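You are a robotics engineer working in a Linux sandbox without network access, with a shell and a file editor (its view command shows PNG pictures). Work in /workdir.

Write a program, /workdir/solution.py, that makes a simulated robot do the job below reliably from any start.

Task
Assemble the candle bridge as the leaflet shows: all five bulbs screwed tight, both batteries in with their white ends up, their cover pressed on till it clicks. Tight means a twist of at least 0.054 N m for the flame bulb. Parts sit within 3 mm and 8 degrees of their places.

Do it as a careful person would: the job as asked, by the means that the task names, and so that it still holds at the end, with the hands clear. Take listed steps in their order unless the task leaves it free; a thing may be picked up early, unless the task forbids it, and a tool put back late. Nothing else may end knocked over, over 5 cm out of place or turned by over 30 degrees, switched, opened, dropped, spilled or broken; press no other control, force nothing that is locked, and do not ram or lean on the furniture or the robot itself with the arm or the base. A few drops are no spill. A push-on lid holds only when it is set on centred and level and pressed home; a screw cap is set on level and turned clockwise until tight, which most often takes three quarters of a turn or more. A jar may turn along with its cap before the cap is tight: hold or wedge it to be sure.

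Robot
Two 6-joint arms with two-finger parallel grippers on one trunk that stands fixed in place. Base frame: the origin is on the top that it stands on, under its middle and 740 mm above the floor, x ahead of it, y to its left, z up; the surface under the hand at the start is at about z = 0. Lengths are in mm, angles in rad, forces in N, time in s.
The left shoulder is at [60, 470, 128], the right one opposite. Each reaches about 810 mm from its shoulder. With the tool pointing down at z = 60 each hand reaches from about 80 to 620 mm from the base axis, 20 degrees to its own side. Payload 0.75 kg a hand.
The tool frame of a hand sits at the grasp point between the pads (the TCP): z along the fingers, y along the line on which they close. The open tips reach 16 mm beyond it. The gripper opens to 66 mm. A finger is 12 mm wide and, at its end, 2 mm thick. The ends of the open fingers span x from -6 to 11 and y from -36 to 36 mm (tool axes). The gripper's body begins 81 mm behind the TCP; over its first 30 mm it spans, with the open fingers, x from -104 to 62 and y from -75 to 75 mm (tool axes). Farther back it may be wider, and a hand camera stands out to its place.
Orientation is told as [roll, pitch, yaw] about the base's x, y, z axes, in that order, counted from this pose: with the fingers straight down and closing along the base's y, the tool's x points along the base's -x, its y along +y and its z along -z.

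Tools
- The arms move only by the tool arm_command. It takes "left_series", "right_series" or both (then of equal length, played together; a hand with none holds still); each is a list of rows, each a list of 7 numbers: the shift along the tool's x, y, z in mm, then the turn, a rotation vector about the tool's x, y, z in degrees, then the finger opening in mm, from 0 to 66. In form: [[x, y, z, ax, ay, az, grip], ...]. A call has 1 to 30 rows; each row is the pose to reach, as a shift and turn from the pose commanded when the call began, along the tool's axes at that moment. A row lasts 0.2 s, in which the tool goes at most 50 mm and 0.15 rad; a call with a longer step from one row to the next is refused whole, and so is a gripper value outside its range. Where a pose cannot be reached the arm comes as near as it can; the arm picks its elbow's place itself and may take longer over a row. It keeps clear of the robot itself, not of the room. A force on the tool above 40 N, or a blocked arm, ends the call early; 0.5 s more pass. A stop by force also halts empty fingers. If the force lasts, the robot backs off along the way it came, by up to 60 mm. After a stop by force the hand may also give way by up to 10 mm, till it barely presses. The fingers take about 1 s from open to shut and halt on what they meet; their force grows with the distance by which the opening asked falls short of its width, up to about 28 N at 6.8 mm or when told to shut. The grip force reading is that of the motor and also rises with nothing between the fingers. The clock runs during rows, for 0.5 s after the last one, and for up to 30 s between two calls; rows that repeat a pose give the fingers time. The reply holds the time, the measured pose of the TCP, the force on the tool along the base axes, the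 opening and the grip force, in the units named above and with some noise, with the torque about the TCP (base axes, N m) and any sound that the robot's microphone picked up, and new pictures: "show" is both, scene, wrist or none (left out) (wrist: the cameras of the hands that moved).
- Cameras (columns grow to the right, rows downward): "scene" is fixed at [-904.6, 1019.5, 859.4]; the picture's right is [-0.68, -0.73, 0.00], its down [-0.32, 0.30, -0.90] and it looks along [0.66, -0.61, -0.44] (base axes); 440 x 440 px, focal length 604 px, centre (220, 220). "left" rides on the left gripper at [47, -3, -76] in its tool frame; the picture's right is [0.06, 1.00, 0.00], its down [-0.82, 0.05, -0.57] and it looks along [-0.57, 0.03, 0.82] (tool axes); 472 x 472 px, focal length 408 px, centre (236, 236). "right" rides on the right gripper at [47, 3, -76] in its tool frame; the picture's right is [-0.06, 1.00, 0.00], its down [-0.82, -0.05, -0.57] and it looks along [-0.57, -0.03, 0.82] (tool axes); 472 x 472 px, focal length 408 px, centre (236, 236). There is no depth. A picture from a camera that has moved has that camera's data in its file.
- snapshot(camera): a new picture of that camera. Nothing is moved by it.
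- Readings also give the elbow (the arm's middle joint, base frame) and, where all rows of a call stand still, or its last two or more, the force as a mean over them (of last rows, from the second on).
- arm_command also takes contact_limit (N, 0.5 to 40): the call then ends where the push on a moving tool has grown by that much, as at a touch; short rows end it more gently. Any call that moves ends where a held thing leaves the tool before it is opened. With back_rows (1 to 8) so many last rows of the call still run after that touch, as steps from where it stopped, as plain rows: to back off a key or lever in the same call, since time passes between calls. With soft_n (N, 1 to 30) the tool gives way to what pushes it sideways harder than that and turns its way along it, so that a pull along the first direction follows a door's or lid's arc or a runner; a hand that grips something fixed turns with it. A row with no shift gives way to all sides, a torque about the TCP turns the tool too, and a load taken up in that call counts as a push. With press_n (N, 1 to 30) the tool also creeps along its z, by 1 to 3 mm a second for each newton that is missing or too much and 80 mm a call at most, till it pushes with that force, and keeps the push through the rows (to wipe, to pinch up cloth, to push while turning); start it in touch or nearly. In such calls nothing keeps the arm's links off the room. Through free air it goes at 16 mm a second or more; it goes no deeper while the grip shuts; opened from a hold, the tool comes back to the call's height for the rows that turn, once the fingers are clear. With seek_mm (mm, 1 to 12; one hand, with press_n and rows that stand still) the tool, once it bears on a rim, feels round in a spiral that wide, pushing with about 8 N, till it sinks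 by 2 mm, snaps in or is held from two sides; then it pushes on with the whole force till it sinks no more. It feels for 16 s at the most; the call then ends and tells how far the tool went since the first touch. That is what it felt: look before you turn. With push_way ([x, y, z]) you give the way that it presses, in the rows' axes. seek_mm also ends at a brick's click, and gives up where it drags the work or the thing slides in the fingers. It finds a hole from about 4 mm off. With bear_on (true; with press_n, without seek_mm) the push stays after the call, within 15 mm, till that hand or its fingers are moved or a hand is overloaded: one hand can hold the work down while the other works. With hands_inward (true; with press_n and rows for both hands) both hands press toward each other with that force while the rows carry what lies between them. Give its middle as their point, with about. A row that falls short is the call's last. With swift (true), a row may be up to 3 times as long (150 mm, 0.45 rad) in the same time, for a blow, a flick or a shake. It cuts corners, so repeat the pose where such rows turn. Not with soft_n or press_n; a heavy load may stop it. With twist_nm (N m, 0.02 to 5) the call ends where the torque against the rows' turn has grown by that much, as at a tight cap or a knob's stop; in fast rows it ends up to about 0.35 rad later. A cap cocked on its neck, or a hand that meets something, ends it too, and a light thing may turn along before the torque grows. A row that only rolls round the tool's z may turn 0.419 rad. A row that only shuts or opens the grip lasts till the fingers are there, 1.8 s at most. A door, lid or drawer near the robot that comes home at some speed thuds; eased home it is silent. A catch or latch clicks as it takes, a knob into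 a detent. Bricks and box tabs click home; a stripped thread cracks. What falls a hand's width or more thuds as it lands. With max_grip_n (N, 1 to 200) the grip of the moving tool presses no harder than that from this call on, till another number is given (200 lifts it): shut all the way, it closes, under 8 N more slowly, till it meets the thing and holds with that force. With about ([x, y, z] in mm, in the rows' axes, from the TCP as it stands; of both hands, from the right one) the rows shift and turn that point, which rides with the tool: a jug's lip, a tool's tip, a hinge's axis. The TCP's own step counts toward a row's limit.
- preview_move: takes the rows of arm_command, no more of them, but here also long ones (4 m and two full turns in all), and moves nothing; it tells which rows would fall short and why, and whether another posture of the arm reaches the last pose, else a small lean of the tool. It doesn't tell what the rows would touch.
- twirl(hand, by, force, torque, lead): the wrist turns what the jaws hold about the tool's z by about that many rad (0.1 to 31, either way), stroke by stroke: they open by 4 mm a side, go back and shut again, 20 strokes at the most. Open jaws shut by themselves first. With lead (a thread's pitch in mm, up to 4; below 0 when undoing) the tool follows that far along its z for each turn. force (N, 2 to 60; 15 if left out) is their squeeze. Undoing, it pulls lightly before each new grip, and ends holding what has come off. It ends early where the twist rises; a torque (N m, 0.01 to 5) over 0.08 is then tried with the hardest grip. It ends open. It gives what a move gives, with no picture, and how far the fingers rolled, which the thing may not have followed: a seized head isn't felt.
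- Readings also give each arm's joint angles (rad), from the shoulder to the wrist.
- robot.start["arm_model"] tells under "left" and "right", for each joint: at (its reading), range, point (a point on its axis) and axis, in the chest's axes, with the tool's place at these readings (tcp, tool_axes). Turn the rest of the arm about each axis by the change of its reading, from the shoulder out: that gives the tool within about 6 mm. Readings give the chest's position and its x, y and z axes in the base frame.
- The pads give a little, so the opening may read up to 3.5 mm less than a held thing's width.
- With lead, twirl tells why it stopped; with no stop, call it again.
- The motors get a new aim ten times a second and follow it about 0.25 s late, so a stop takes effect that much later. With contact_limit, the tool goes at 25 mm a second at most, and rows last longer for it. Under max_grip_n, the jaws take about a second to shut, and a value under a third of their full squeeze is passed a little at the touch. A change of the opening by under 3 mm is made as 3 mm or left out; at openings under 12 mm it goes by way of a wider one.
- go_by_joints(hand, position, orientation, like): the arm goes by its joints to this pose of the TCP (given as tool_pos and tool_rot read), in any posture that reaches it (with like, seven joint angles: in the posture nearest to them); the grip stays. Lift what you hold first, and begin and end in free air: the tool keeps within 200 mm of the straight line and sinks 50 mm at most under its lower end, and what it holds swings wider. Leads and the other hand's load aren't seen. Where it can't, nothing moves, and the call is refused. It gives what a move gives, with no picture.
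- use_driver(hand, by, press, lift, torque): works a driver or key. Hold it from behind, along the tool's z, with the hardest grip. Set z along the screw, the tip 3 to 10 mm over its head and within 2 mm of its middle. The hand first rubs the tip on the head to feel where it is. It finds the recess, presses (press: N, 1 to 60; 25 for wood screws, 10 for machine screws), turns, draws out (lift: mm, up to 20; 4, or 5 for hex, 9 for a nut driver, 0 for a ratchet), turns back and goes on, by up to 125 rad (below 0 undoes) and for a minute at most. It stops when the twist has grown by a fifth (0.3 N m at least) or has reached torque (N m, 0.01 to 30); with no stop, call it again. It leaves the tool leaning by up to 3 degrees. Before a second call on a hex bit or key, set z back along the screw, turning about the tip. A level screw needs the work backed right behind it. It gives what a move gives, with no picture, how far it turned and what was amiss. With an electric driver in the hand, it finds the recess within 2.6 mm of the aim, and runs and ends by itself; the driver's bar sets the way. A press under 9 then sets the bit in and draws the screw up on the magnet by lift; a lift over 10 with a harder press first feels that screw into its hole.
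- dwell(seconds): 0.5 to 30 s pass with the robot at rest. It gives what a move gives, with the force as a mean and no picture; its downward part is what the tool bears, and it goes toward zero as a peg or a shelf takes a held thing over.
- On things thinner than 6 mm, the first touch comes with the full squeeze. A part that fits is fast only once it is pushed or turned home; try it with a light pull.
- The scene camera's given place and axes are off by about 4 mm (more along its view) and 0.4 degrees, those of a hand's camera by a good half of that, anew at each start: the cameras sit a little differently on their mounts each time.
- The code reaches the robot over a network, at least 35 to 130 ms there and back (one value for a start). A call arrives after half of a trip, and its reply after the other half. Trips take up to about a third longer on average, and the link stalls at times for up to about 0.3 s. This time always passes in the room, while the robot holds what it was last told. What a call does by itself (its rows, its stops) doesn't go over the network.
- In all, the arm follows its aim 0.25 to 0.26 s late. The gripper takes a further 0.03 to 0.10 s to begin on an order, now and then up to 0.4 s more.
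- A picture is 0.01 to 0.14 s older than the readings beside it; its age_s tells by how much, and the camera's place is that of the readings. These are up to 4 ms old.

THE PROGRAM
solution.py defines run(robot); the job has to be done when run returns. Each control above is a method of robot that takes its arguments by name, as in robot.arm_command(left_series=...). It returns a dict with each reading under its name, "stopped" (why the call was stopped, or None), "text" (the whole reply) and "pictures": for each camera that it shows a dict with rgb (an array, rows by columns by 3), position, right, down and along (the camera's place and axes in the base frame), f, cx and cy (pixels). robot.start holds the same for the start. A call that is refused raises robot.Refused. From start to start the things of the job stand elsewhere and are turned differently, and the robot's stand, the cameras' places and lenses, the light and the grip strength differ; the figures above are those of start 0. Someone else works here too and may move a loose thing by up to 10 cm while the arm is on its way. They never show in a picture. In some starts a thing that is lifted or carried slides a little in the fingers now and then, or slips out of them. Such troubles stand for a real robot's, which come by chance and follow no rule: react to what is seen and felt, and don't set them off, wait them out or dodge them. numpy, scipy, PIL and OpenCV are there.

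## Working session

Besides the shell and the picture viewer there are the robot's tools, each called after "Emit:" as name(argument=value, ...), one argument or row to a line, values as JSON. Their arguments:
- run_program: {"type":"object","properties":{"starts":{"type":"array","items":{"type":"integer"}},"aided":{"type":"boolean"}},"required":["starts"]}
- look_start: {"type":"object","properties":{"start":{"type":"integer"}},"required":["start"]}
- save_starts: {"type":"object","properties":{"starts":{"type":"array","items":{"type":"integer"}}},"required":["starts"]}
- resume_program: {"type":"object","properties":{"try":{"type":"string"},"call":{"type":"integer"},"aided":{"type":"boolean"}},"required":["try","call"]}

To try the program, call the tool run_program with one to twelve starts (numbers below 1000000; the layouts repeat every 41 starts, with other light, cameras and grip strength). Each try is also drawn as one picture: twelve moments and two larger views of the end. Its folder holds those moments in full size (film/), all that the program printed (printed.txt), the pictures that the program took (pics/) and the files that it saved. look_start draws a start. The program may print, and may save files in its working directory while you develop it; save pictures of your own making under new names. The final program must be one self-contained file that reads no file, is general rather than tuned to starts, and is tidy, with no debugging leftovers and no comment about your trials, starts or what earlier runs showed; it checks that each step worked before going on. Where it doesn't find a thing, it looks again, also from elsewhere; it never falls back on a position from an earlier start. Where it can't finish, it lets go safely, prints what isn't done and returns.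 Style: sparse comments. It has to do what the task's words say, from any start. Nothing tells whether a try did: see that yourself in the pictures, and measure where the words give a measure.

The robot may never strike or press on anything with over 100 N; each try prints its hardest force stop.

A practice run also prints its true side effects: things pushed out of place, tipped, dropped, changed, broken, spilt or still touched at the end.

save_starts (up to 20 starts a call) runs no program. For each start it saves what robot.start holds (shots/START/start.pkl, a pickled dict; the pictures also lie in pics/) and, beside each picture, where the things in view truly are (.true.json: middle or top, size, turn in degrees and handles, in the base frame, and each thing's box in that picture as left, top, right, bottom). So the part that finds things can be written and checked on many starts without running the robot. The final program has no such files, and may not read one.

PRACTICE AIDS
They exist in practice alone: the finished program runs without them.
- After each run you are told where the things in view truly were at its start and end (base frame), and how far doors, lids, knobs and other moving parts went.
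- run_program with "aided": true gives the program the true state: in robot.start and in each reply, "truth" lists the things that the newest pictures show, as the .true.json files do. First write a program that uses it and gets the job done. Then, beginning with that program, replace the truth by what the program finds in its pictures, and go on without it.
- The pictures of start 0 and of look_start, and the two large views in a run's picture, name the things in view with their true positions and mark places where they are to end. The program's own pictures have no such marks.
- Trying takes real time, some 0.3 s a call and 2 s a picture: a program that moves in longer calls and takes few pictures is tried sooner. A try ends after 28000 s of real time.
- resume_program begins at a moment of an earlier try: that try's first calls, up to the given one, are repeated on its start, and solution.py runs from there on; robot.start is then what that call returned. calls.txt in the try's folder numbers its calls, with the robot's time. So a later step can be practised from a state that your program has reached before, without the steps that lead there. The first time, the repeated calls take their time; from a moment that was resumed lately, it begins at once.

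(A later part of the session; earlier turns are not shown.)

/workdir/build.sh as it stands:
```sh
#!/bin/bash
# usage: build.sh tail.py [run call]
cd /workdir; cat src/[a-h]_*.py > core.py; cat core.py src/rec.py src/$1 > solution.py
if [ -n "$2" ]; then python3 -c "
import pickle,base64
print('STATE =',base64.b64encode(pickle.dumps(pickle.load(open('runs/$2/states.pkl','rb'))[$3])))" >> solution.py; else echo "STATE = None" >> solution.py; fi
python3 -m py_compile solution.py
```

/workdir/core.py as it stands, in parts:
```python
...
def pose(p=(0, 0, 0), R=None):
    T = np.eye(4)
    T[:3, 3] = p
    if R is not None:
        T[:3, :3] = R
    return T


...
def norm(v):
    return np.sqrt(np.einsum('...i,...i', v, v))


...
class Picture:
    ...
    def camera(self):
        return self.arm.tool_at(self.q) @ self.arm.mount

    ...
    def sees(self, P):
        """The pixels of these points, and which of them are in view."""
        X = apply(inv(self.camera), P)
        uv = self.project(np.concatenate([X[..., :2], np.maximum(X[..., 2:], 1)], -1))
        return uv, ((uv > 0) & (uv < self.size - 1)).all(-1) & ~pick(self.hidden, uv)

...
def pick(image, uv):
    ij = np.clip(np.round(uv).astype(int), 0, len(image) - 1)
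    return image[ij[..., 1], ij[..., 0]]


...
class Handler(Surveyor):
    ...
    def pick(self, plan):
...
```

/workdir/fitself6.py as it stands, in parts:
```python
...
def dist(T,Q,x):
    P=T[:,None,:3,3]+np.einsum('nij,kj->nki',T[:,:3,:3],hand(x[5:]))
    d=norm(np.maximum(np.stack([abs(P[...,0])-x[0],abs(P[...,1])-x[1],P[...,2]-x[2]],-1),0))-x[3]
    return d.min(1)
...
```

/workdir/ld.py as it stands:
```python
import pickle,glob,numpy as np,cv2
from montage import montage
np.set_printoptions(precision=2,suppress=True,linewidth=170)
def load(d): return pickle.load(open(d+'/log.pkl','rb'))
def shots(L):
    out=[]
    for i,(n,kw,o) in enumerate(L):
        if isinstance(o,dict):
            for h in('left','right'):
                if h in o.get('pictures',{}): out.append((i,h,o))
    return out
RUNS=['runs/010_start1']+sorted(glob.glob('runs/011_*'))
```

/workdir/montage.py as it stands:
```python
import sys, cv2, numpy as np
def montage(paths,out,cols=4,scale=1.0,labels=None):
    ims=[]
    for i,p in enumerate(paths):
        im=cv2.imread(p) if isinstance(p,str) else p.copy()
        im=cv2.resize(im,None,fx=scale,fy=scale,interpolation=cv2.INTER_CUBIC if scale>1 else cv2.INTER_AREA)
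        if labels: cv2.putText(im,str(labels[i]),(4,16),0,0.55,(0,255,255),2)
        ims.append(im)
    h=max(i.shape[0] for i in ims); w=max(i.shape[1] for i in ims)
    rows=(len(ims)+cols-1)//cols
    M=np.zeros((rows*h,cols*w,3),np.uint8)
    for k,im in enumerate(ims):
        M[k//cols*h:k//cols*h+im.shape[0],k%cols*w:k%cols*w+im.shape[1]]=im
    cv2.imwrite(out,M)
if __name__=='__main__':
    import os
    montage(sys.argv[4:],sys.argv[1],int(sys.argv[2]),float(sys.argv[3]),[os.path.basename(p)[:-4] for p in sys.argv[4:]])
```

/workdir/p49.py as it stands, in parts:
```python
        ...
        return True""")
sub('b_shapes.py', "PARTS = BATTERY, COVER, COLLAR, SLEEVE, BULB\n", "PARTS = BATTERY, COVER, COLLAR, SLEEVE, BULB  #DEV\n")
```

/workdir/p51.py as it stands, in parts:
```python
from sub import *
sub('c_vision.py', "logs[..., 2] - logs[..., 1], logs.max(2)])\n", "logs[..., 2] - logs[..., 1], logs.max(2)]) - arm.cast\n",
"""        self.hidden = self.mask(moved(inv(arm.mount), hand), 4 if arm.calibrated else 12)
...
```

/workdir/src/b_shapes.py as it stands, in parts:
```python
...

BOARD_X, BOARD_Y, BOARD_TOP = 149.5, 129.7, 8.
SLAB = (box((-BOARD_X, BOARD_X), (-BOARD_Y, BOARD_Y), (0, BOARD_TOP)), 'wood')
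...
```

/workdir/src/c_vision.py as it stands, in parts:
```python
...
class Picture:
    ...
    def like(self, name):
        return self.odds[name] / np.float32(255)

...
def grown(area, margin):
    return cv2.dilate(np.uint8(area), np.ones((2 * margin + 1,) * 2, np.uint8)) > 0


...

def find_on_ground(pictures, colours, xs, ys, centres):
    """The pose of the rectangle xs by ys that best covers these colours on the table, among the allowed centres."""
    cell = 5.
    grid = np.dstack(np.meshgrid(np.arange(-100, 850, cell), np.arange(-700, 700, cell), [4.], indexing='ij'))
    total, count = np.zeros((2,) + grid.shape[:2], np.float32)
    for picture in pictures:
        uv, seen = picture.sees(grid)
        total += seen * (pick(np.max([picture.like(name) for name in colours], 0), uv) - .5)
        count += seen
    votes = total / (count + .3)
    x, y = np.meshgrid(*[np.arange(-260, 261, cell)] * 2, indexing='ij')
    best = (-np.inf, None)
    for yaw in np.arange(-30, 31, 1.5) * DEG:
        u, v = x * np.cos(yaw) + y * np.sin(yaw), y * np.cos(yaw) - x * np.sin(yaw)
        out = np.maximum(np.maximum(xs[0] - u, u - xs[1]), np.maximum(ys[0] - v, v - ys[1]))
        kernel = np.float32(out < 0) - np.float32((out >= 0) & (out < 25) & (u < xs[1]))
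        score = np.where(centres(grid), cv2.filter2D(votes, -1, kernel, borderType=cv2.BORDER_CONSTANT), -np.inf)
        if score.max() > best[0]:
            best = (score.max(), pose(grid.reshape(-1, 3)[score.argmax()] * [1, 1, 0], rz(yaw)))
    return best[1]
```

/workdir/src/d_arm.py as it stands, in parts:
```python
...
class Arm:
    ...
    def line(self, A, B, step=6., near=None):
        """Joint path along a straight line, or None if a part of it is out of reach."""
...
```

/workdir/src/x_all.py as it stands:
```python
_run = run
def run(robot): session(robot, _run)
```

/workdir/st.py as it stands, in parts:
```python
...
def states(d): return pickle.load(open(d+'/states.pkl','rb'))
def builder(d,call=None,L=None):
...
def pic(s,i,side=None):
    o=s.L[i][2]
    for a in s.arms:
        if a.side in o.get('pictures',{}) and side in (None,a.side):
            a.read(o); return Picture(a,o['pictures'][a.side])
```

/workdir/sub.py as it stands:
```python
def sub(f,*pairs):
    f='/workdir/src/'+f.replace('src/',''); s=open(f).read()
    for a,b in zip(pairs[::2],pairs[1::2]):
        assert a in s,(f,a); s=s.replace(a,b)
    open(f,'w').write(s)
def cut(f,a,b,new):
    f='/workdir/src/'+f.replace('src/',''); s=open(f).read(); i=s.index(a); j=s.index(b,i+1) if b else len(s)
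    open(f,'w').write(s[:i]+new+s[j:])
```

Emit:
run_program(
  starts=[348,349,350,352,353,354],
  aided=true,
)

```text
start 348: the program ran to its end; ended at 1324 s after 664 calls; force stops 0; side effects: none; picture: runs/044_start348/film.png
truly, at the start (base frame, mm): candle bridge middle [361.0, 3.0, 64.0], turned 138.0 degrees; candle sleeve middle [513.0, 274.0, 32.0], turned 135.0 degrees; candle collar middle [234.0, 389.0, 15.0], turned -47.0 degrees; candle sleeve middle [370.0, 284.0, 32.0], turned -11.0 degrees; candle collar middle [295.0, 365.0, 15.0], turned -90.0 degrees; candle sleeve middle [501.0, 322.0, 32.0], turned -143.0 degrees; candle collar middle [387.0, 219.0, 15.0], turned -116.0 degrees; candle sleeve middle [350.0, 389.0, 32.0], turned -21.0 degrees; candle collar middle [533.0, 403.0, 14.0], turned 99.0 degrees; candle sleeve middle [342.0, 142.0, 11.0], turned -1.0 degrees; battery middle [480.0, -150.0, 7.0], turned 179.0 degrees; battery middle [337.0, -186.0, 33.0], turned -79.0 degrees; flame bulb middle [255.0, -290.0, 34.0], turned -160.0 degrees; flame bulb middle [220.0, -337.0, 26.0], turned -119.0 degrees; flame bulb middle [310.0, -402.0, 34.0], turned -45.0 degrees; battery cover middle [542.0, -259.0, 20.0], turned -51.0 degrees
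truly, at the end (base frame, mm): candle bridge middle [244.0, -27.0, 64.0], turned -167.0 degrees; candle collar middle [360.0, -31.0, 37.0], turned -4.0 degrees; candle sleeve middle [305.0, -44.0, 85.0], turned 80.0 degrees; candle collar middle [251.0, -57.0, 73.0], turned 83.0 degrees; candle sleeve middle [360.0, -31.0, 67.0], turned 121.0 degrees; candle collar middle [305.0, -44.0, 55.0], turned 66.0 degrees; candle sleeve middle [141.0, -83.0, 67.0], turned 170.0 degrees; candle collar middle [142.0, -82.0, 37.0], turned -99.0 degrees; candle sleeve middle [197.0, -70.0, 85.0], turned 142.0 degrees; candle collar middle [196.0, -70.0, 55.0], turned 106.0 degrees; candle sleeve middle [251.0, -57.0, 103.0], turned 69.0 degrees; flame bulb middle [360.0, -31.0, 109.0], turned -31.0 degrees; flame bulb middle [305.0, -44.0, 127.0], turned -133.0 degrees; flame bulb middle [251.0, -57.0, 145.0], turned -116.0 degrees; flame bulb middle [196.0, -70.0, 127.0], turned -7.0 degrees; battery cover middle [236.0, 8.0, 56.0], turned 14.0 degrees
The candle bridge is assembled.

start 349: the program ran to its end; ended at 1377 s after 726 calls; force stops 0; side effects: none; picture: runs/044_start349/film.png
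truly, at the start (base frame, mm): candle bridge middle [218.0, -10.0, 64.0], turned -165.0 degrees; candle collar middle [165.0, 196.0, 15.0], turned 158.0 degrees; candle sleeve middle [271.0, 317.0, 32.0], turned 75.0 degrees; candle collar middle [69.0, 226.0, 7.0], turned -139.0 degrees; candle sleeve middle [282.0, 464.0, 11.0], turned 179.0 degrees; candle sleeve middle [335.0, 174.0, 32.0], turned 179.0 degrees; candle collar middle [418.0, 295.0, 15.0], turned 138.0 degrees; candle sleeve middle [321.0, 345.0, 32.0], turned -135.0 degrees; candle collar middle [261.0, 242.0, 15.0], turned 180.0 degrees; candle sleeve middle [409.0, 418.0, 32.0], turned 138.0 degrees; battery middle [275.0, -321.0, 33.0], turned -117.0 degrees; battery middle [240.0, -407.0, 33.0], turned -72.0 degrees; flame bulb middle [160.0, -244.0, 34.0], turned -54.0 degrees; flame bulb middle [169.0, -130.0, 9.0], turned -2.0 degrees; flame bulb middle [327.0, -294.0, 34.0], turned -36.0 degrees; flame bulb middle [391.0, -423.0, 34.0], turned 8.0 degrees
truly, at the end (base frame, mm): candle bridge middle [264.0, -16.0, 64.0], turned 178.0 degrees; candle collar middle [376.0, -49.0, 37.0], turned -162.0 degrees; candle sleeve middle [207.0, -45.0, 85.0], turned -147.0 degrees; candle collar middle [208.0, -44.0, 55.0], turned 94.0 degrees; candle sleeve middle [263.0, -46.0, 103.0], turned 1.0 degrees; candle collar middle [263.0, -46.0, 73.0], turned 3.0 degrees; candle sleeve middle [152.0, -43.0, 67.0], turned 176.0 degrees; candle collar middle [152.0, -43.0, 37.0], turned 114.0 degrees; candle sleeve middle [320.0, -48.0, 85.0], turned -40.0 degrees; candle collar middle [320.0, -48.0, 55.0], turned 60.0 degrees; candle sleeve middle [375.0, -49.0, 67.0], turned -109.0 degrees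; flame bulb middle [208.0, -45.0, 127.0], turned 6.0 degrees; flame bulb middle [375.0, -50.0, 109.0], turned -175.0 degrees; flame bulb middle [264.0, -46.0, 145.0], turned -161.0 degrees; flame bulb middle [320.0, -48.0, 127.0], turned -71.0 degrees; flame bulb middle [152.0, -43.0, 109.0], turned -65.0 degrees
The candle bridge is assembled.

start 350: the program ran to its end; ended at 1236 s after 654 calls; force stops 0; side effects: none; picture: runs/044_start350/film.png
truly, at the start (base frame, mm): candle bridge middle [341.0, -55.0, 64.0], turned -175.0 degrees; candle collar middle [240.0, 437.0, 12.0], turned -160.0 degrees; candle sleeve middle [500.0, 251.0, 32.0], turned -128.0 degrees; candle collar middle [288.0, 242.0, 15.0], turned 162.0 degrees; candle sleeve middle [346.0, 408.0, 32.0], turned 151.0 degrees; candle collar middle [216.0, 239.0, 11.0], turned -70.0 degrees; candle sleeve middle [342.0, 237.0, 32.0], turned 68.0 degrees; candle collar middle [308.0, 167.0, 14.0], turned -11.0 degrees; candle sleeve middle [560.0, 413.0, 11.0], turned 92.0 degrees; candle collar middle [513.0, 329.0, 15.0], turned -23.0 degrees; candle sleeve middle [439.0, 359.0, 32.0], turned 166.0 degrees; battery middle [463.0, -383.0, 33.0], turned -57.0 degrees; battery middle [501.0, -364.0, 33.0], turned 44.0 degrees; flame bulb middle [293.0, -387.0, 34.0], turned -32.0 degrees; flame bulb middle [261.0, -261.0, 34.0], turned 173.0 degrees; flame bulb middle [282.0, -163.0, 26.0], turned -175.0 degrees
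truly, at the end (base frame, mm): candle bridge middle [241.0, -29.0, 64.0], turned -165.0 degrees; candle collar middle [249.0, -58.0, 73.0], turned -8.0 degrees; candle sleeve middle [357.0, -29.0, 67.0], turned -179.0 degrees; candle collar middle [356.0, -29.0, 37.0], turned -125.0 degrees; candle sleeve middle [303.0, -44.0, 85.0], turned -103.0 degrees; candle collar middle [195.0, -73.0, 55.0], turned 138.0 degrees; candle sleeve middle [141.0, -87.0, 67.0], turned 17.0 degrees; candle collar middle [141.0, -88.0, 37.0], turned 32.0 degrees; candle sleeve middle [249.0, -58.0, 103.0], turned 172.0 degrees; candle collar middle [303.0, -44.0, 55.0], turned 29.0 degrees; candle sleeve middle [195.0, -72.0, 85.0], turned 50.0 degrees; flame bulb middle [249.0, -58.0, 145.0], turned -79.0 degrees; flame bulb middle [195.0, -73.0, 127.0], turned -155.0 degrees; flame bulb middle [357.0, -29.0, 109.0], turned -142.0 degrees; flame bulb middle [141.0, -88.0, 109.0], turned -10.0 degrees; flame bulb middle [303.0, -43.0, 127.0], turned 119.0 degrees
The candle bridge is assembled.

start 352: the program ran to its end; ended at 1278 s after 669 calls; force stops 0; side effects: none; picture: runs/044_start352/film.png
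truly, at the start (base frame, mm): candle bridge middle [233.0, -11.0, 64.0], turned -155.0 degrees; candle collar middle [66.0, 267.0, 7.0], turned -163.0 degrees; candle collar middle [196.0, 171.0, 15.0], turned 150.0 degrees; candle sleeve middle [328.0, 381.0, 32.0], turned -5.0 degrees; candle collar middle [126.0, 323.0, 13.0], turned -79.0 degrees; candle sleeve middle [326.0, 326.0, 32.0], turned 44.0 degrees; candle collar middle [269.0, 323.0, 15.0], turned 178.0 degrees; candle sleeve middle [271.0, 468.0, 11.0], turned 0.0 degrees; candle collar middle [217.0, 433.0, 14.0], turned 29.0 degrees; candle sleeve middle [379.0, 266.0, 32.0], turned -28.0 degrees; battery middle [408.0, -412.0, 33.0], turned 175.0 degrees; battery middle [399.0, -332.0, 33.0], turned -10.0 degrees; flame bulb middle [194.0, -489.0, 9.0], turned 8.0 degrees; flame bulb middle [246.0, -421.0, 34.0], turned -130.0 degrees; flame bulb middle [347.0, -425.0, 34.0], turned 172.0 degrees; battery cover middle [296.0, -345.0, 22.0], turned -23.0 degrees
truly, at the end (base frame, mm): candle bridge middle [230.0, -28.0, 64.0], turned -163.0 degrees; candle collar middle [293.0, -40.0, 55.0], turned -17.0 degrees; candle sleeve middle [347.0, -24.0, 67.0], turned 37.0 degrees; candle collar middle [346.0, -24.0, 37.0], turned -152.0 degrees; candle sleeve middle [186.0, -73.0, 85.0], turned 83.0 degrees; candle collar middle [186.0, -74.0, 55.0], turned 18.0 degrees; candle sleeve middle [292.0, -40.0, 85.0], turned 161.0 degrees; candle collar middle [132.0, -91.0, 37.0], turned -63.0 degrees; candle sleeve middle [239.0, -57.0, 103.0], turned -126.0 degrees; candle collar middle [239.0, -57.0, 73.0], turned -139.0 degrees; candle sleeve middle [132.0, -91.0, 67.0], turned -99.0 degrees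; flame bulb middle [239.0, -57.0, 145.0], turned -119.0 degrees; flame bulb middle [186.0, -74.0, 127.0], turned -6.0 degrees; flame bulb middle [293.0, -40.0, 127.0], turned -108.0 degrees; flame bulb middle [346.0, -23.0, 109.0], turned -170.0 degrees; battery cover middle [220.0, 6.0, 56.0], turned -163.0 degrees
The candle bridge is assembled.

start 353: the program ran to its end; ended at 1275 s after 661 calls; force stops 0; side effects: none; picture: runs/044_start353/film.png
truly, at the start (base frame, mm): candle bridge middle [351.0, -58.0, 64.0], turned 169.0 degrees; candle collar middle [233.0, 337.0, 15.0], turned 87.0 degrees; candle sleeve middle [308.0, 258.0, 32.0], turned 121.0 degrees; candle collar middle [144.0, 210.0, 7.0], turned -125.0 degrees; candle sleeve middle [504.0, 327.0, 32.0], turned 31.0 degrees; candle collar middle [232.0, 392.0, 15.0], turned 169.0 degrees; candle sleeve middle [423.0, 291.0, 32.0], turned 136.0 degrees; candle sleeve middle [524.0, 418.0, 32.0], turned -148.0 degrees; candle collar middle [380.0, 210.0, 15.0], turned -56.0 degrees; candle sleeve middle [516.0, 246.0, 32.0], turned -56.0 degrees; battery middle [320.0, -274.0, 33.0], turned -169.0 degrees; battery middle [320.0, -377.0, 33.0], turned 68.0 degrees; flame bulb middle [265.0, -245.0, 34.0], turned 120.0 degrees; flame bulb middle [281.0, -383.0, 34.0], turned -96.0 degrees; flame bulb middle [168.0, -344.0, 9.0], turned 89.0 degrees; flame bulb middle [491.0, -240.0, 34.0], turned 171.0 degrees
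truly, at the end (base frame, mm): candle bridge middle [245.0, -32.0, 64.0], turned -164.0 degrees; candle collar middle [199.0, -75.0, 55.0], turned -61.0 degrees; candle sleeve middle [252.0, -60.0, 103.0], turned -155.0 degrees; candle collar middle [360.0, -31.0, 37.0], turned 8.0 degrees; candle sleeve middle [360.0, -30.0, 67.0], turned -30.0 degrees; candle collar middle [252.0, -61.0, 73.0], turned -14.0 degrees; candle sleeve middle [199.0, -76.0, 85.0], turned 93.0 degrees; candle collar middle [306.0, -46.0, 55.0], turned 83.0 degrees; candle sleeve middle [306.0, -46.0, 85.0], turned 167.0 degrees; flame bulb middle [307.0, -46.0, 127.0], turned 111.0 degrees; flame bulb middle [199.0, -76.0, 127.0], turned -127.0 degrees; flame bulb middle [253.0, -61.0, 145.0], turned 150.0 degrees; flame bulb middle [361.0, -31.0, 109.0], turned 4.0 degrees; battery cover middle [235.0, 3.0, 56.0], turned 14.0 degrees; parts board middle [371.0, -320.0, 12.0], turned -87.0 degrees; parts board middle [380.0, 300.0, 12.0], turned -90.0 degrees
The candle bridge is assembled.

start 354: the program ran to its end; ended at 2111 s after 825 calls; force stops 0; side effects: none; picture: runs/044_start354/film.png
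truly, at the start (base frame, mm): candle bridge middle [345.0, 2.0, 64.0], turned -6.0 degrees; candle collar middle [284.0, 429.0, 15.0], turned -146.0 degrees; candle sleeve middle [540.0, 457.0, 11.0], turned -29.0 degrees; candle collar middle [186.0, 197.0, 7.0], turned -72.0 degrees; candle sleeve middle [458.0, 183.0, 32.0], turned 160.0 degrees; candle collar middle [280.0, 237.0, 15.0], turned -78.0 degrees; candle sleeve middle [331.0, 237.0, 32.0], turned -117.0 degrees; candle collar middle [381.0, 178.0, 15.0], turned 27.0 degrees; candle sleeve middle [562.0, 343.0, 11.0], turned 89.0 degrees; candle collar middle [393.0, 387.0, 15.0], turned 165.0 degrees; candle sleeve middle [571.0, 267.0, 11.0], turned -90.0 degrees; battery middle [423.0, -150.0, 7.0], turned 0.0 degrees; battery middle [413.0, -336.0, 33.0], turned -162.0 degrees; flame bulb middle [238.0, -287.0, 34.0], turned -20.0 degrees; flame bulb middle [250.0, -329.0, 34.0], turned -125.0 degrees; flame bulb middle [502.0, -352.0, 34.0], turned 51.0 degrees
truly, at the end (base frame, mm): candle bridge middle [248.0, -81.0, 64.0], turned 15.0 degrees; candle collar middle [241.0, -52.0, 73.0], turned -44.0 degrees; candle sleeve middle [186.0, -67.0, 85.0], turned -39.0 degrees; candle collar middle [348.0, -23.0, 37.0], turned 21.0 degrees; candle sleeve middle [132.0, -81.0, 67.0], turned 122.0 degrees; candle collar middle [186.0, -67.0, 55.0], turned 75.0 degrees; candle sleeve middle [349.0, -22.0, 67.0], turned -56.0 degrees; candle collar middle [132.0, -81.0, 37.0], turned 11.0 degrees; candle sleeve middle [295.0, -36.0, 85.0], turned -174.0 degrees; candle collar middle [294.0, -37.0, 55.0], turned -160.0 degrees; candle sleeve middle [653.0, 265.0, 11.0], turned -90.0 degrees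; flame bulb middle [238.0, -287.0, 34.0], turned -20.0 degrees; flame bulb middle [167.0, -234.0, 9.0], turned -88.0 degrees; flame bulb middle [250.0, -329.0, 34.0], turned -125.0 degrees; flame bulb middle [502.0, -352.0, 34.0], turned 51.0 degrees; flame bulb middle [486.0, -196.0, 34.0], turned 57.0 degrees
Stopped: no sleeve can be taken.
Not fitted: sleeve (1), bulb (5).
```

```bash
cd /workdir && python3 rep.py 044 | cut -c1-200 | grep -v " load \| down \| at \[" | head -60
```

```text
== runs/044_start348 slots 18 real 1118.89 cpu 125.48 things 18
  56 [1 battery] TROUBLE out of reach move
  163 [6 collar] gone collar [537.85 394.73 14.11] 0.0
  164 [6 collar] new collar [573.1 416.63 7.93] 1.0 0.87
  167 [6 collar] TROUBLE the collar is not where it was pick
  169 [6 collar] gone collar [573.1 416.63 7.93] 0.0
  172 [6 collar] TROUBLE the collar is not where it was pick
  174 [6 collar] new collar [610.2 452.32 6.53] 1.0 0.91
== runs/044_start349 slots 18 real 1200.02 cpu 144.55 things 18
  27 [0 battery] bridge 0.83 675 [-6.37 1.08 0.38 0.02 0.03 1.84]
  264 [11 sleeve] TROUBLE the sleeve is not where it was pick
  266 [11 sleeve] new sleeve [272.4 315.77 31.92] 1.0 0.97
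  278 [11 sleeve] STALLED
  330 [13 bulb] STALLED
  336 [13 bulb] STALLED
  342 [13 bulb] STALLED
  348 [13 bulb] STALLED
  354 [13 bulb] STALLED
  385 [14 bulb] STALLED
== runs/044_start350 slots 18 real 1086.78 cpu 110.78 things 18
  87 [3 collar] gone collar [310.94 166.46 14.26] 0.0
  90 [3 collar] TROUBLE the collar is not where it was pick
  92 [3 collar] new collar [241.02 129.7 6.61] 1.0 0.89
== runs/044_start352 slots 18 real 1117.45 cpu 118.48 things 18
  101 [3 collar] NOTE binds
  287 [12 sleeve] STALLED
  294 [12 sleeve] STALLED
== runs/044_start353 slots 18 real 1117.38 cpu 122.72 things 18
  173 [6 collar] seen collar 0.75 92 6959 0.88 [-1.31 0.21 -2.97 -0.05 -0.24 0.16]
== runs/044_start354 slots 13 real 1469.88 cpu 216.76 things 18
  67 [1 battery] seen battery 0.94 35 1741 0.95 [ 0.23 0.25 -2.54 -0.49 0.3 -0. ]
  173 [6 collar] STALLED
  187 [6 collar] seen collar 0.70 97 7390 0.91 [ 0.49 0.12 -3.63 0.28 0.31 0.08]
  275 [11 sleeve] gone sleeve [581.5 258.92 11.79] 0.07
  278 [11 sleeve] TROUBLE the sleeve is not where it was pick
  300 [12 sleeve] search sleeve 0.7
  301 [12 sleeve] new sleeve [-60.33 102.64 11.19] -0.0 0.6
  302 [12 sleeve] TROUBLE no sleeve can be taken choose
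  303 [12 sleeve] gone sleeve [-60.33 102.64 11.19] 0.26
  306 [12 sleeve] TROUBLE the sleeve is not where it was pick
  308 [12 sleeve] search sleeve -0.7
  309 [12 sleeve] TROUBLE no sleeve can be taken choose
  310 [12 sleeve] search sleeve 0
  311 [12 sleeve] TROUBLE no sleeve can be taken choose
  312 [12 sleeve] search sleeve 1.4
  313 [12 sleeve] TROUBLE no sleeve can be taken choose
  314 [12 sleeve] search sleeve -1.4
  315 [12 sleeve] new sleeve [-73.62 243.07 11.28] 0.0 0.45
  316 [12 sleeve] TROUBLE no sleeve can be taken choose
  317 [12 sleeve] gone sleeve [-73.62 243.07 11.28] 0.18
  320 [12 sleeve] TROUBLE the sleeve is not where it was pick
  322 [12 sleeve] search sleeve 0.7
  323 [12 sleeve] new sleeve [-60.82 98.71 11.1 ] -0.01 0.5
  324 [12 sleeve] TROUBLE no sleeve can be taken choose
  325 [12 sleeve] gone sleeve [-60.82 98.71 11.1 ] 0.27
  328 [12 sleeve] TROUBLE the sleeve is not where it was pick
  330 [12 sleeve] search sleeve -0.7
  331 [12 sleeve] TROUBLE no sleeve can be taken choose
  332 [12 sleeve] search sleeve 0
  333 [12 sleeve] TROUBLE no sleeve can be taken choose
```

```bash
cd /workdir && cat > t60.py <<'E'
from st import *
from montage import montage
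ims=[];labs=[]
for d,last in (('runs/044_start354',640),('runs/044_start348',0),('runs/044_start349',0),('runs/043_start304',0)):
    S=states(d); L=load(d); s=builder(d,min(S),L)
    cell=3.; grid=np.dstack(np.meshgrid(np.arange(900,-300,-cell),np.arange(800,-800,-cell),[0.],indexing='ij'))
    best=np.full(grid.shape[:2],1e9); out=np.zeros(grid.shape[:2]+(3,),np.uint8)
    for i in list(range(1,min(S)+1))+(list(range(440,last)) if last else []):
        if not isinstance(L[i][2],dict): continue
        p=pic(s,i)
        if p is None or p.camera[2,3]<180: continue
        uv,seen=p.sees(grid); dist=norm(grid-p.camera[:3,3]); m=seen&(dist<best)
        out[m]=pick(p.rgb,uv)[m][:,::-1]; best[m]=dist[m]
    for x in (0,600,700): cv2.line(out,(0,int((900-x)/cell)),(999,int((900-x)/cell)),(0,255,0),1)
    for y in (-545,545): cv2.line(out,(int((800-y)/cell),0),(int((800-y)/cell),999),(0,255,0),1)
    ims.append(out); labs.append(d[5:])
montage(ims,'v.png',2,1.2,labs)
E
python3 t60.py
```

```text
(no output)
```

View /workdir/v.png

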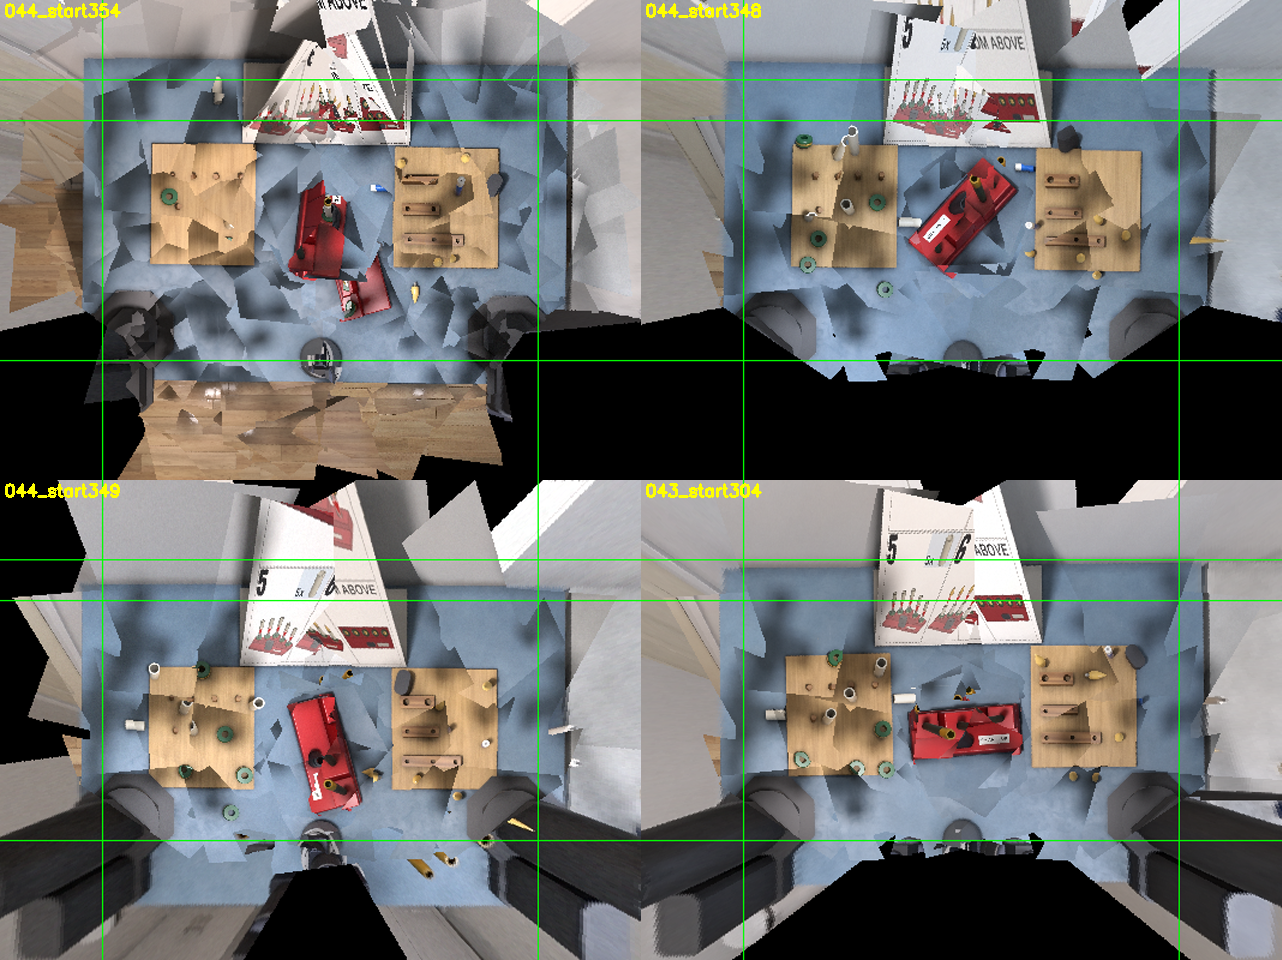

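```bash
cd /workdir && cat > p52.py <<'E'
from sub import *
sub('c_vision.py', '''def find_on_ground(pictures, colours, xs, ys, centres):
    """The pose of the rectangle xs by ys that best covers these colours on the table, among the allowed centres."""
    cell = 5.
    grid = np.dstack(np.meshgrid(np.arange(-100, 850, cell), np.arange(-700, 700, cell), [4.], indexing='ij'))
    total, count = np.zeros((2,) + grid.shape[:2], np.float32)
    for picture in pictures:
        uv, seen = picture.sees(grid)
        total += seen * (pick(np.max([picture.like(name) for name in colours], 0), uv) - .5)
        count += seen
    votes = total / (count + .3)
    x, y = np.meshgrid(*[np.arange(-260, 261, cell)] * 2, indexing='ij')
''', '''CELL = 5.
GROUND = np.dstack(np.meshgrid(np.arange(-100, 850, CELL), np.arange(-700, 700, CELL), [4.], indexing='ij'))


def ground_votes(pictures, colours):
    """For each cell of the ground, whether it has one of these colours (above 0) or not."""
    total, count = np.zeros((2,) + GROUND.shape[:2], np.float32)
    for picture in pictures:
        uv, seen = picture.sees(GROUND)
        total += seen * (pick(np.max([picture.like(name) for name in colours], 0), uv) - .5)
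        count += seen
    return total / (count + .3)


def find_table(pictures):
    """The least and the greatest x and y of the table top; its near edge lies out of sight."""
    cells = GROUND[~grown(ground_votes(pictures, ('table',)) < .1, 2)][:, :2]
    low, high = np.percentile(cells, (.2, 99.8), axis=0)
    return np.array([(high[0] - TABLE_DEPTH + 30, low[1]), high])


def find_on_ground(pictures, colours, xs, ys, centres):
    """The pose of the rectangle xs by ys that best covers these colours on the table, among the allowed centres."""
    votes = ground_votes(pictures, colours)
    x, y = np.meshgrid(*[np.arange(-260, 261, CELL)] * 2, indexing='ij')
''', 'np.where(centres(grid),', 'np.where(centres(GROUND),', 'pose(grid.reshape(-1, 3)', 'pose(GROUND.reshape(-1, 3)')
sub('b_shapes.py', 'BOARD_X, BOARD_Y, BOARD_TOP = 149.5, 129.7, 8.', 'TABLE_DEPTH, BOARD_X, BOARD_Y, BOARD_TOP = 800., 149.5, 129.7, 8.')
E
python3 p52.py && ./build.sh x_all.py && cat > t61.py <<'E'
from st import *
import sys
for d in sys.argv[1:]:
    S=states(d); L=load(d); s=builder(d,min(S),L); w=s.world
    P=[pic(s,i) for i in range(1,min(S)+1) if L[i][2].get('pictures')]
    t=find_table(P); c=(w.boards[0][0][:2,3]+w.boards[1][0][:2,3])/2
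    print(d[5:],t.ravel().round(),'width',round(t[1,1]-t[0,1]),'far-leaflet',round(t[1,0]-w.leaflet[0,3]),'far-boards',round(t[1,0]-c[0]),'mid',round(t[:,1].mean()-c[1]),flush=True)
E
(python3 t61.py runs/044_start* runs/042_start* > o0.txt 2>&1 &) ; python3 t61.py runs/043_start* runs/039_start* > o1.txt 2>&1; sleep 8; cat o0.txt o1.txt
```

```text
044_start348 [ -50. -595.  720.  570.] width 1165 far-leaflet 183 far-boards 341 mid -1
044_start349 [-145. -585.  625.  575.] width 1160 far-leaflet 188 far-boards 345 mid 1
044_start350 [ -55. -590.  715.  565.] width 1155 far-leaflet 160 far-boards 341 mid -10
044_start352 [-140. -585.  630.  575.] width 1160 far-leaflet 186 far-boards 343 mid 1
044_start353 [ -55. -595.  715.  570.] width 1165 far-leaflet 171 far-boards 342 mid 1
044_start354 [ -45. -600.  725.  565.] width 1165 far-leaflet 181 far-boards 339 mid -7
042_start247 [-140. -587.  630.  575.] width 1162 far-leaflet 177 far-boards 344 mid -3
042_start254 [ -45. -585.  725.  570.] width 1155 far-leaflet 184 far-boards 341 mid -3
042_start255 [-145. -635.  625.  527.] width 1162 far-leaflet 185 far-boards 343 mid 5
042_start257 [ -95. -635.  675.  530.] width 1165 far-leaflet 187 far-boards 347 mid 2
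042_start258 [-100. -540.  670.  620.] width 1160 far-leaflet 184 far-boards 342 mid -8
042_start259 [ -60. -580.  710.  580.] width 1160 far-leaflet 173 far-boards 331 mid 2
043_start301 [ -95. -540.  675.  625.] width 1165 far-leaflet 182 far-boards 339 mid -1
043_start302 [-100. -540.  670.  620.] width 1160 far-leaflet 170 far-boards 342 mid -4
043_start303 [-150. -635.  620.  525.] width 1160 far-leaflet 181 far-boards 340 mid -1
043_start304 [ -95. -585.  675.  575.] width 1160 far-leaflet 183 far-boards 352 mid -5
043_start305 [ -95. -640.  675.  530.] width 1170 far-leaflet 179 far-boards 349 mid -9
043_start306 [ -50. -590.  720.  570.] width 1160 far-leaflet 172 far-boards 338 mid -6
039_start123 [-145. -635.  625.  535.] width 1170 far-leaflet 186 far-boards 344 mid 1
039_start128 [ -90. -640.  680.  530.] width 1170 far-leaflet 182 far-boards 360 mid 5
039_start133 [-140. -585.  630.  575.] width 1160 far-leaflet 184 far-boards 342 mid -1
039_start146 [-145. -640.  625.  535.] width 1175 far-leaflet 188 far-boards 346 mid 1
039_start150 [ -90. -640.  680.  530.] width 1170 far-leaflet 183 far-boards 344 mid 0
039_start160 [-100. -635.  670.  530.] width 1165 far-leaflet 179 far-boards 336 mid -1
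```

```bash
cd /workdir && ls && wc -l src/*.py && cat build.sh
```

```text
__pycache__
ba0.py
ba1.pkl
ba1.py
build.sh
c1.pkl
c2.pkl
cal0.pkl
cal0.py
cal1.py
cal1_base.pkl
cal1_both.pkl
cal1_flex.pkl
cal1_plain.pkl
cal2.py
cal2_base.pkl
cal2_both.pkl
cal2_flex.pkl
cal2_plain.pkl
cast.pkl
core.py
dev.py
ds.pkl
ds.py
e1.txt
e2.txt
err0.py
err1.py
final.py
fitself.py
fitself2.py
fitself3.py
fitself4.py
fitself5.py
fitself6.py
fitself7.py
fr.py
hull.py
kin.py
lag.pkl
lag.py
lag1.py
lag2.py
lag3.py
lag4.py
lag5.py
ld.py
lds.py
mc.py
mc_b.txt
mc_s.txt
modelfit.py
montage.py
o0.txt
o1.txt
p1.py
p2.py
p3.py
p40.py
p41.py
p42.py
p43.py
p44.py
p45.py
p46.py
p47.py
p48.py
p49.py
p50.py
p51.py
p52.py
pal.pkl
pal0.py
pal1.py
pics
pm.pkl
rep.py
replay.py
runs
self.pkl
self10.py
self11.py
self8.pkl
self8.py
self9.py
self9_1.pkl
self9_2.pkl
self9_3.pkl
shots
solution.py
solution_030.py
solution_040.py
src
src_bak_027
src_bak_030
src_bak_034
st.py
start0
stat1.py
stat2.py
stat3.py
stat4.py
stat5.py
stats.py
sub.py
t.py
t30.py
t31.py
t32.py
t33.py
t34.py
t35.py
t36.py
t37.py
t38.py
t39.py
t40.py
t41.py
t42.py
t43.py
t44.py
t45.py
t50.py
t51.py
t52.py
t53.py
t54.py
t55.py
t56.py
t57.py
t58.py
t59.py
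t60.py
t61.py
tfind.py
tl.py
tplan.py
tr.py
tsurv.py
tw.py
unused.py
v
v.png
vis0.py
w0.txt
w1.txt
worst.py
worst2.py
   159 src/a_base.py
   148 src/b_shapes.py
   291 src/c_vision.py
   226 src/d_arm.py
   180 src/e_world.py
   137 src/e_xfind.py
   293 src/e_zplan.py
    98 src/f_survey.py
   369 src/g_handle.py
   201 src/h_build.py
    47 src/rec.py
     2 src/x_all.py
    18 src/x_close.py
    40 src/x_collect.py
     6 src/x_cover.py
    32 src/x_one.py
    29 src/x_probe.py
    23 src/x_screw.py
     5 src/x_skew.py
    10 src/x_step.py
     8 src/x_three.py
  2322 total
#!/bin/bash
# usage: build.sh tail.py [run call]
cd /workdir; cat src/[a-h]_*.py > core.py; cat core.py src/rec.py src/$1 > solution.py
if [ -n "$2" ]; then python3 -c "
import pickle,base64
print('STATE =',base64.b64encode(pickle.dumps(pickle.load(open('runs/$2/states.pkl','rb'))[$3])))" >> solution.py; else echo "STATE = None" >> solution.py; fi
python3 -m py_compile solution.py
```

```bash
cd /workdir && cat src/e_xfind.py
```

```text
# ----------------------------------------------------------- finding parts

CLEARLY = .72


def may_hide(P, eye, point):
    """Whether a solid may stand between the eye and a point."""
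    near = np.clip(point, P.min(0), P.max(0))
    return (eye - near) @ (point - near) <= 0


def cover_of(picture, world, without=None, point=None, margin=2, open_to=None):
    """The pixels that known things take up, but for those of one colour; given a point, only things that may hide it count."""
    camera = picture.camera
    bodies = [(pose(), TRUNK), (world.leaflet, LEAFLET), (world.bridge, bridge_body(apply(inv(world.bridge), camera[:3, 3])))]
    solids = []
    for T, body in bodies + [(T, part.solids) for part, T in world.placed(without)]:
        if point is not None:
            ends = apply(inv(T), [camera[:3, 3], point])
            body = [(P, colour) for P, colour in body if may_hide(P, *ends)]
        solids += moved(inv(camera) @ T, body)
    taken = np.array([False] + [colour != open_to for _, colour in solids])[picture.paint(solids)[0]]
    return picture.hidden | grown(taken, margin)


def filling(picture, body, T, hidden):
    """How well the colours inside a body's outline agree with it, and over how many pixels."""
    solids = seen_from(picture.camera, body, T)
    labels = picture.paint(solids)[0] * ~hidden
    likes = np.concatenate([[]] + [picture.like(name)[labels == k] for k, (_, name) in enumerate(solids, 1) if name in picture.odds])
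    return likes.sum(), len(likes)


def rest(world, part, at, R):
    """The pose in which a part that is turned by R rests at this place."""
    return pose((at[0], at[1], world.support(at) - (part.points @ R[2]).min()), R)


def level(world, part, T):
    """The nearest pose in which the part stands or lies flat."""
    axis = T[:3, 2]
    flat = UP * np.sign(axis[2]) if abs(axis[2]) > .7 else unit(axis * [1, 1, 0])
    return rest(world, part, T[:3, 3], swing(axis, flat) @ T[:3, :3])


def postures(part, way):
    """The turns in which a part may lie about if it looks long in this direction."""
    turns = [rz(way)]
    if part is COVER:
        turns += [rz(way) @ rot(a * EX) for a in (PI / 2, -PI / 2, PI)]
    else:
        turns += [rz(way) @ ry(a) for a in ((PI / 2,) if part.reversible else (PI / 2, -PI / 2))]
    return turns + [ry(PI)] * (part is BATTERY)


def patches(picture, part, hidden):
    """Pixel lists of the unexplained patches that have this part's colour and about its size."""
    area = cv2.morphologyEx(np.uint8((picture.odds[part.mark] > 200) & ~hidden), cv2.MORPH_OPEN, np.ones((4, 4)))
    far, wide = (600, 545) if part.mark == 'white' else (640, 585)
    count, blobs = cv2.connectedComponents(cv2.morphologyEx(area, cv2.MORPH_CLOSE, np.ones((3, 3))))
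    for k in range(1, count):
        uv = np.argwhere(blobs == k)[:, ::-1]
        at = picture.ground(uv.mean(0), 20)
        depth = apply(inv(picture.camera), at)[2]
        size = len(uv) * (depth / picture.f) ** 2 / (4 * part.reach * max(part.half, part.radius))
        if .15 < size < 2.6 and -60 < at[0] < far and abs(at[1]) < wide and depth < 520:
            yield uv


def guesses_at(picture, world, part, uv):
    P = picture.ground(uv[::3], part.radius)
    way = heading(np.linalg.eigh(np.cov(P[:, :2].T))[1][:, 1])
    for R in postures(part, way):
        middle = np.vstack([Q for Q, name in part.solids if name == part.mark]).mean(0) @ R.T
        lift = middle[2] - (part.points @ R[2]).min()
        places = {z: picture.ground(uv.mean(0), z + lift) - middle for z in (*STEP_TOP[2:], PLATE_TOP, BOARD_TOP, 0)}
        yield rest(world, part, places[min(places, key=lambda z: abs(world.support(places[z]) - z))], R)


def is_reversed(T, views):
    """Whether the cover lies the other way round: its open end is much darker inside than at the rim."""
    votes = 0
    for picture, camera, hidden in views:
        eye = apply(inv(T), camera[:3, 3])
        rings = np.array([ring(r, np.sign(eye[2]) * COVER.half) for r in (13.6, 9.5)])
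        uv, seen = picture.sees(apply(T, rings + (COVER.reach - COVER.radius) * np.sign(rings) * EX))
        rim, inside = pick(picture.tone[..., 2], uv[:, (seen & ~pick(hidden, uv)).all(0)])
        if len(rim) > 15 and abs(eye[2]) - COVER.half > .45 * norm(eye):
            votes += np.sign(eye[2]) * np.clip(np.median(rim - inside) - .3, -.3, .3)
    return votes > .1


def locate(world, part, T, pictures, without=None):
    """Fit a resting part to the nearest pictures that show it. The score covers outline and colour, view by view."""
    views = []
    for picture in sorted(pictures, key=lambda p: norm(p.camera[:3, 3] - T[:3, 3])):
        uv, seen = picture.sees(T[:3, 3])
        if seen and len(views) < 5:
            hidden = cover_of(picture, world, without, T[:3, 3])
            if not pick(hidden, uv):
                views.append((picture, picture.camera, hidden))
    flat, reaches = level(world, part, T), (10, 7, 4, 2.5, 2.5)
    fit = Fit(part.body, flat, views, [6, 6, 1.2] + [.005 if abs(flat[2, 2]) > .99 else .04] * 2 + [.2], reaches)
    if part in (COLLAR, COVER):
        tilted = Fit(part.body, T, views, [6, 6, 4, .2, .2, .2], reaches)
        fit = tilted if tilted.score > fit.score + .04 else fit
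    singles = [fit] * len(views)
    if len(views) > 1 and fit.score > .15:
        singles = [Fit(part.body, fit.pose, [view], [3, 3, 1.5, .03, .03, .05], (6, 4, 2.5, 2.5)) for view in views]
    sums = np.sum([(single.score * single.count, single.count) + filling(picture, part.body, single.pose, hidden)
                   for single, (picture, _, hidden) in zip(singles, views)] + [(0, 1, 0, 1)], axis=0)
    fit.score = sums[0] / sums[1] * min(sums[2] / sums[3] / .8, 1)
    if part is COVER and is_reversed(fit.pose, views):
        fit.pose = fit.pose @ pose(R=rot(PI * EX))
    return fit


def discover(world, pictures, fresh=None, on_bridge=None):
    """Add the parts that these pictures show and that are not known yet. One kind may be sought on the bridge, too."""
    def finds(picture):
        hidden = cover_of(picture, world, margin=5)
        for part in {slot.part: 0 for slot in SLOTS if slot not in world.seated}:
            for uv in patches(picture, part, cover_of(picture, world, margin=5, open_to='red') if part is on_bridge else hidden):
                fit = max((locate(world, part, T, pictures) for T in guesses_at(picture, world, part, uv)), key=lambda f: f.score)
                yield Thing(part, fit.pose, fit.score * (fit.count > 30))

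    def admit(thing, least):
        size = min(thing.part.radius, thing.part.half)
        if thing.score > least and all(norm(T[:3, 3] - thing.at) > .8 * (size + min(part.radius, part.half)) for part, T in world.placed()):
            world.things.append(thing)

    fresh = fresh or pictures
    for picture in fresh:
        for thing in finds(picture):
            admit(thing, CLEARLY)
    for thing in sorted((thing for picture in fresh for thing in finds(picture)), key=lambda thing: -thing.score):
        admit(thing, .45 if world.missing(thing.part) else CLEARLY)
```

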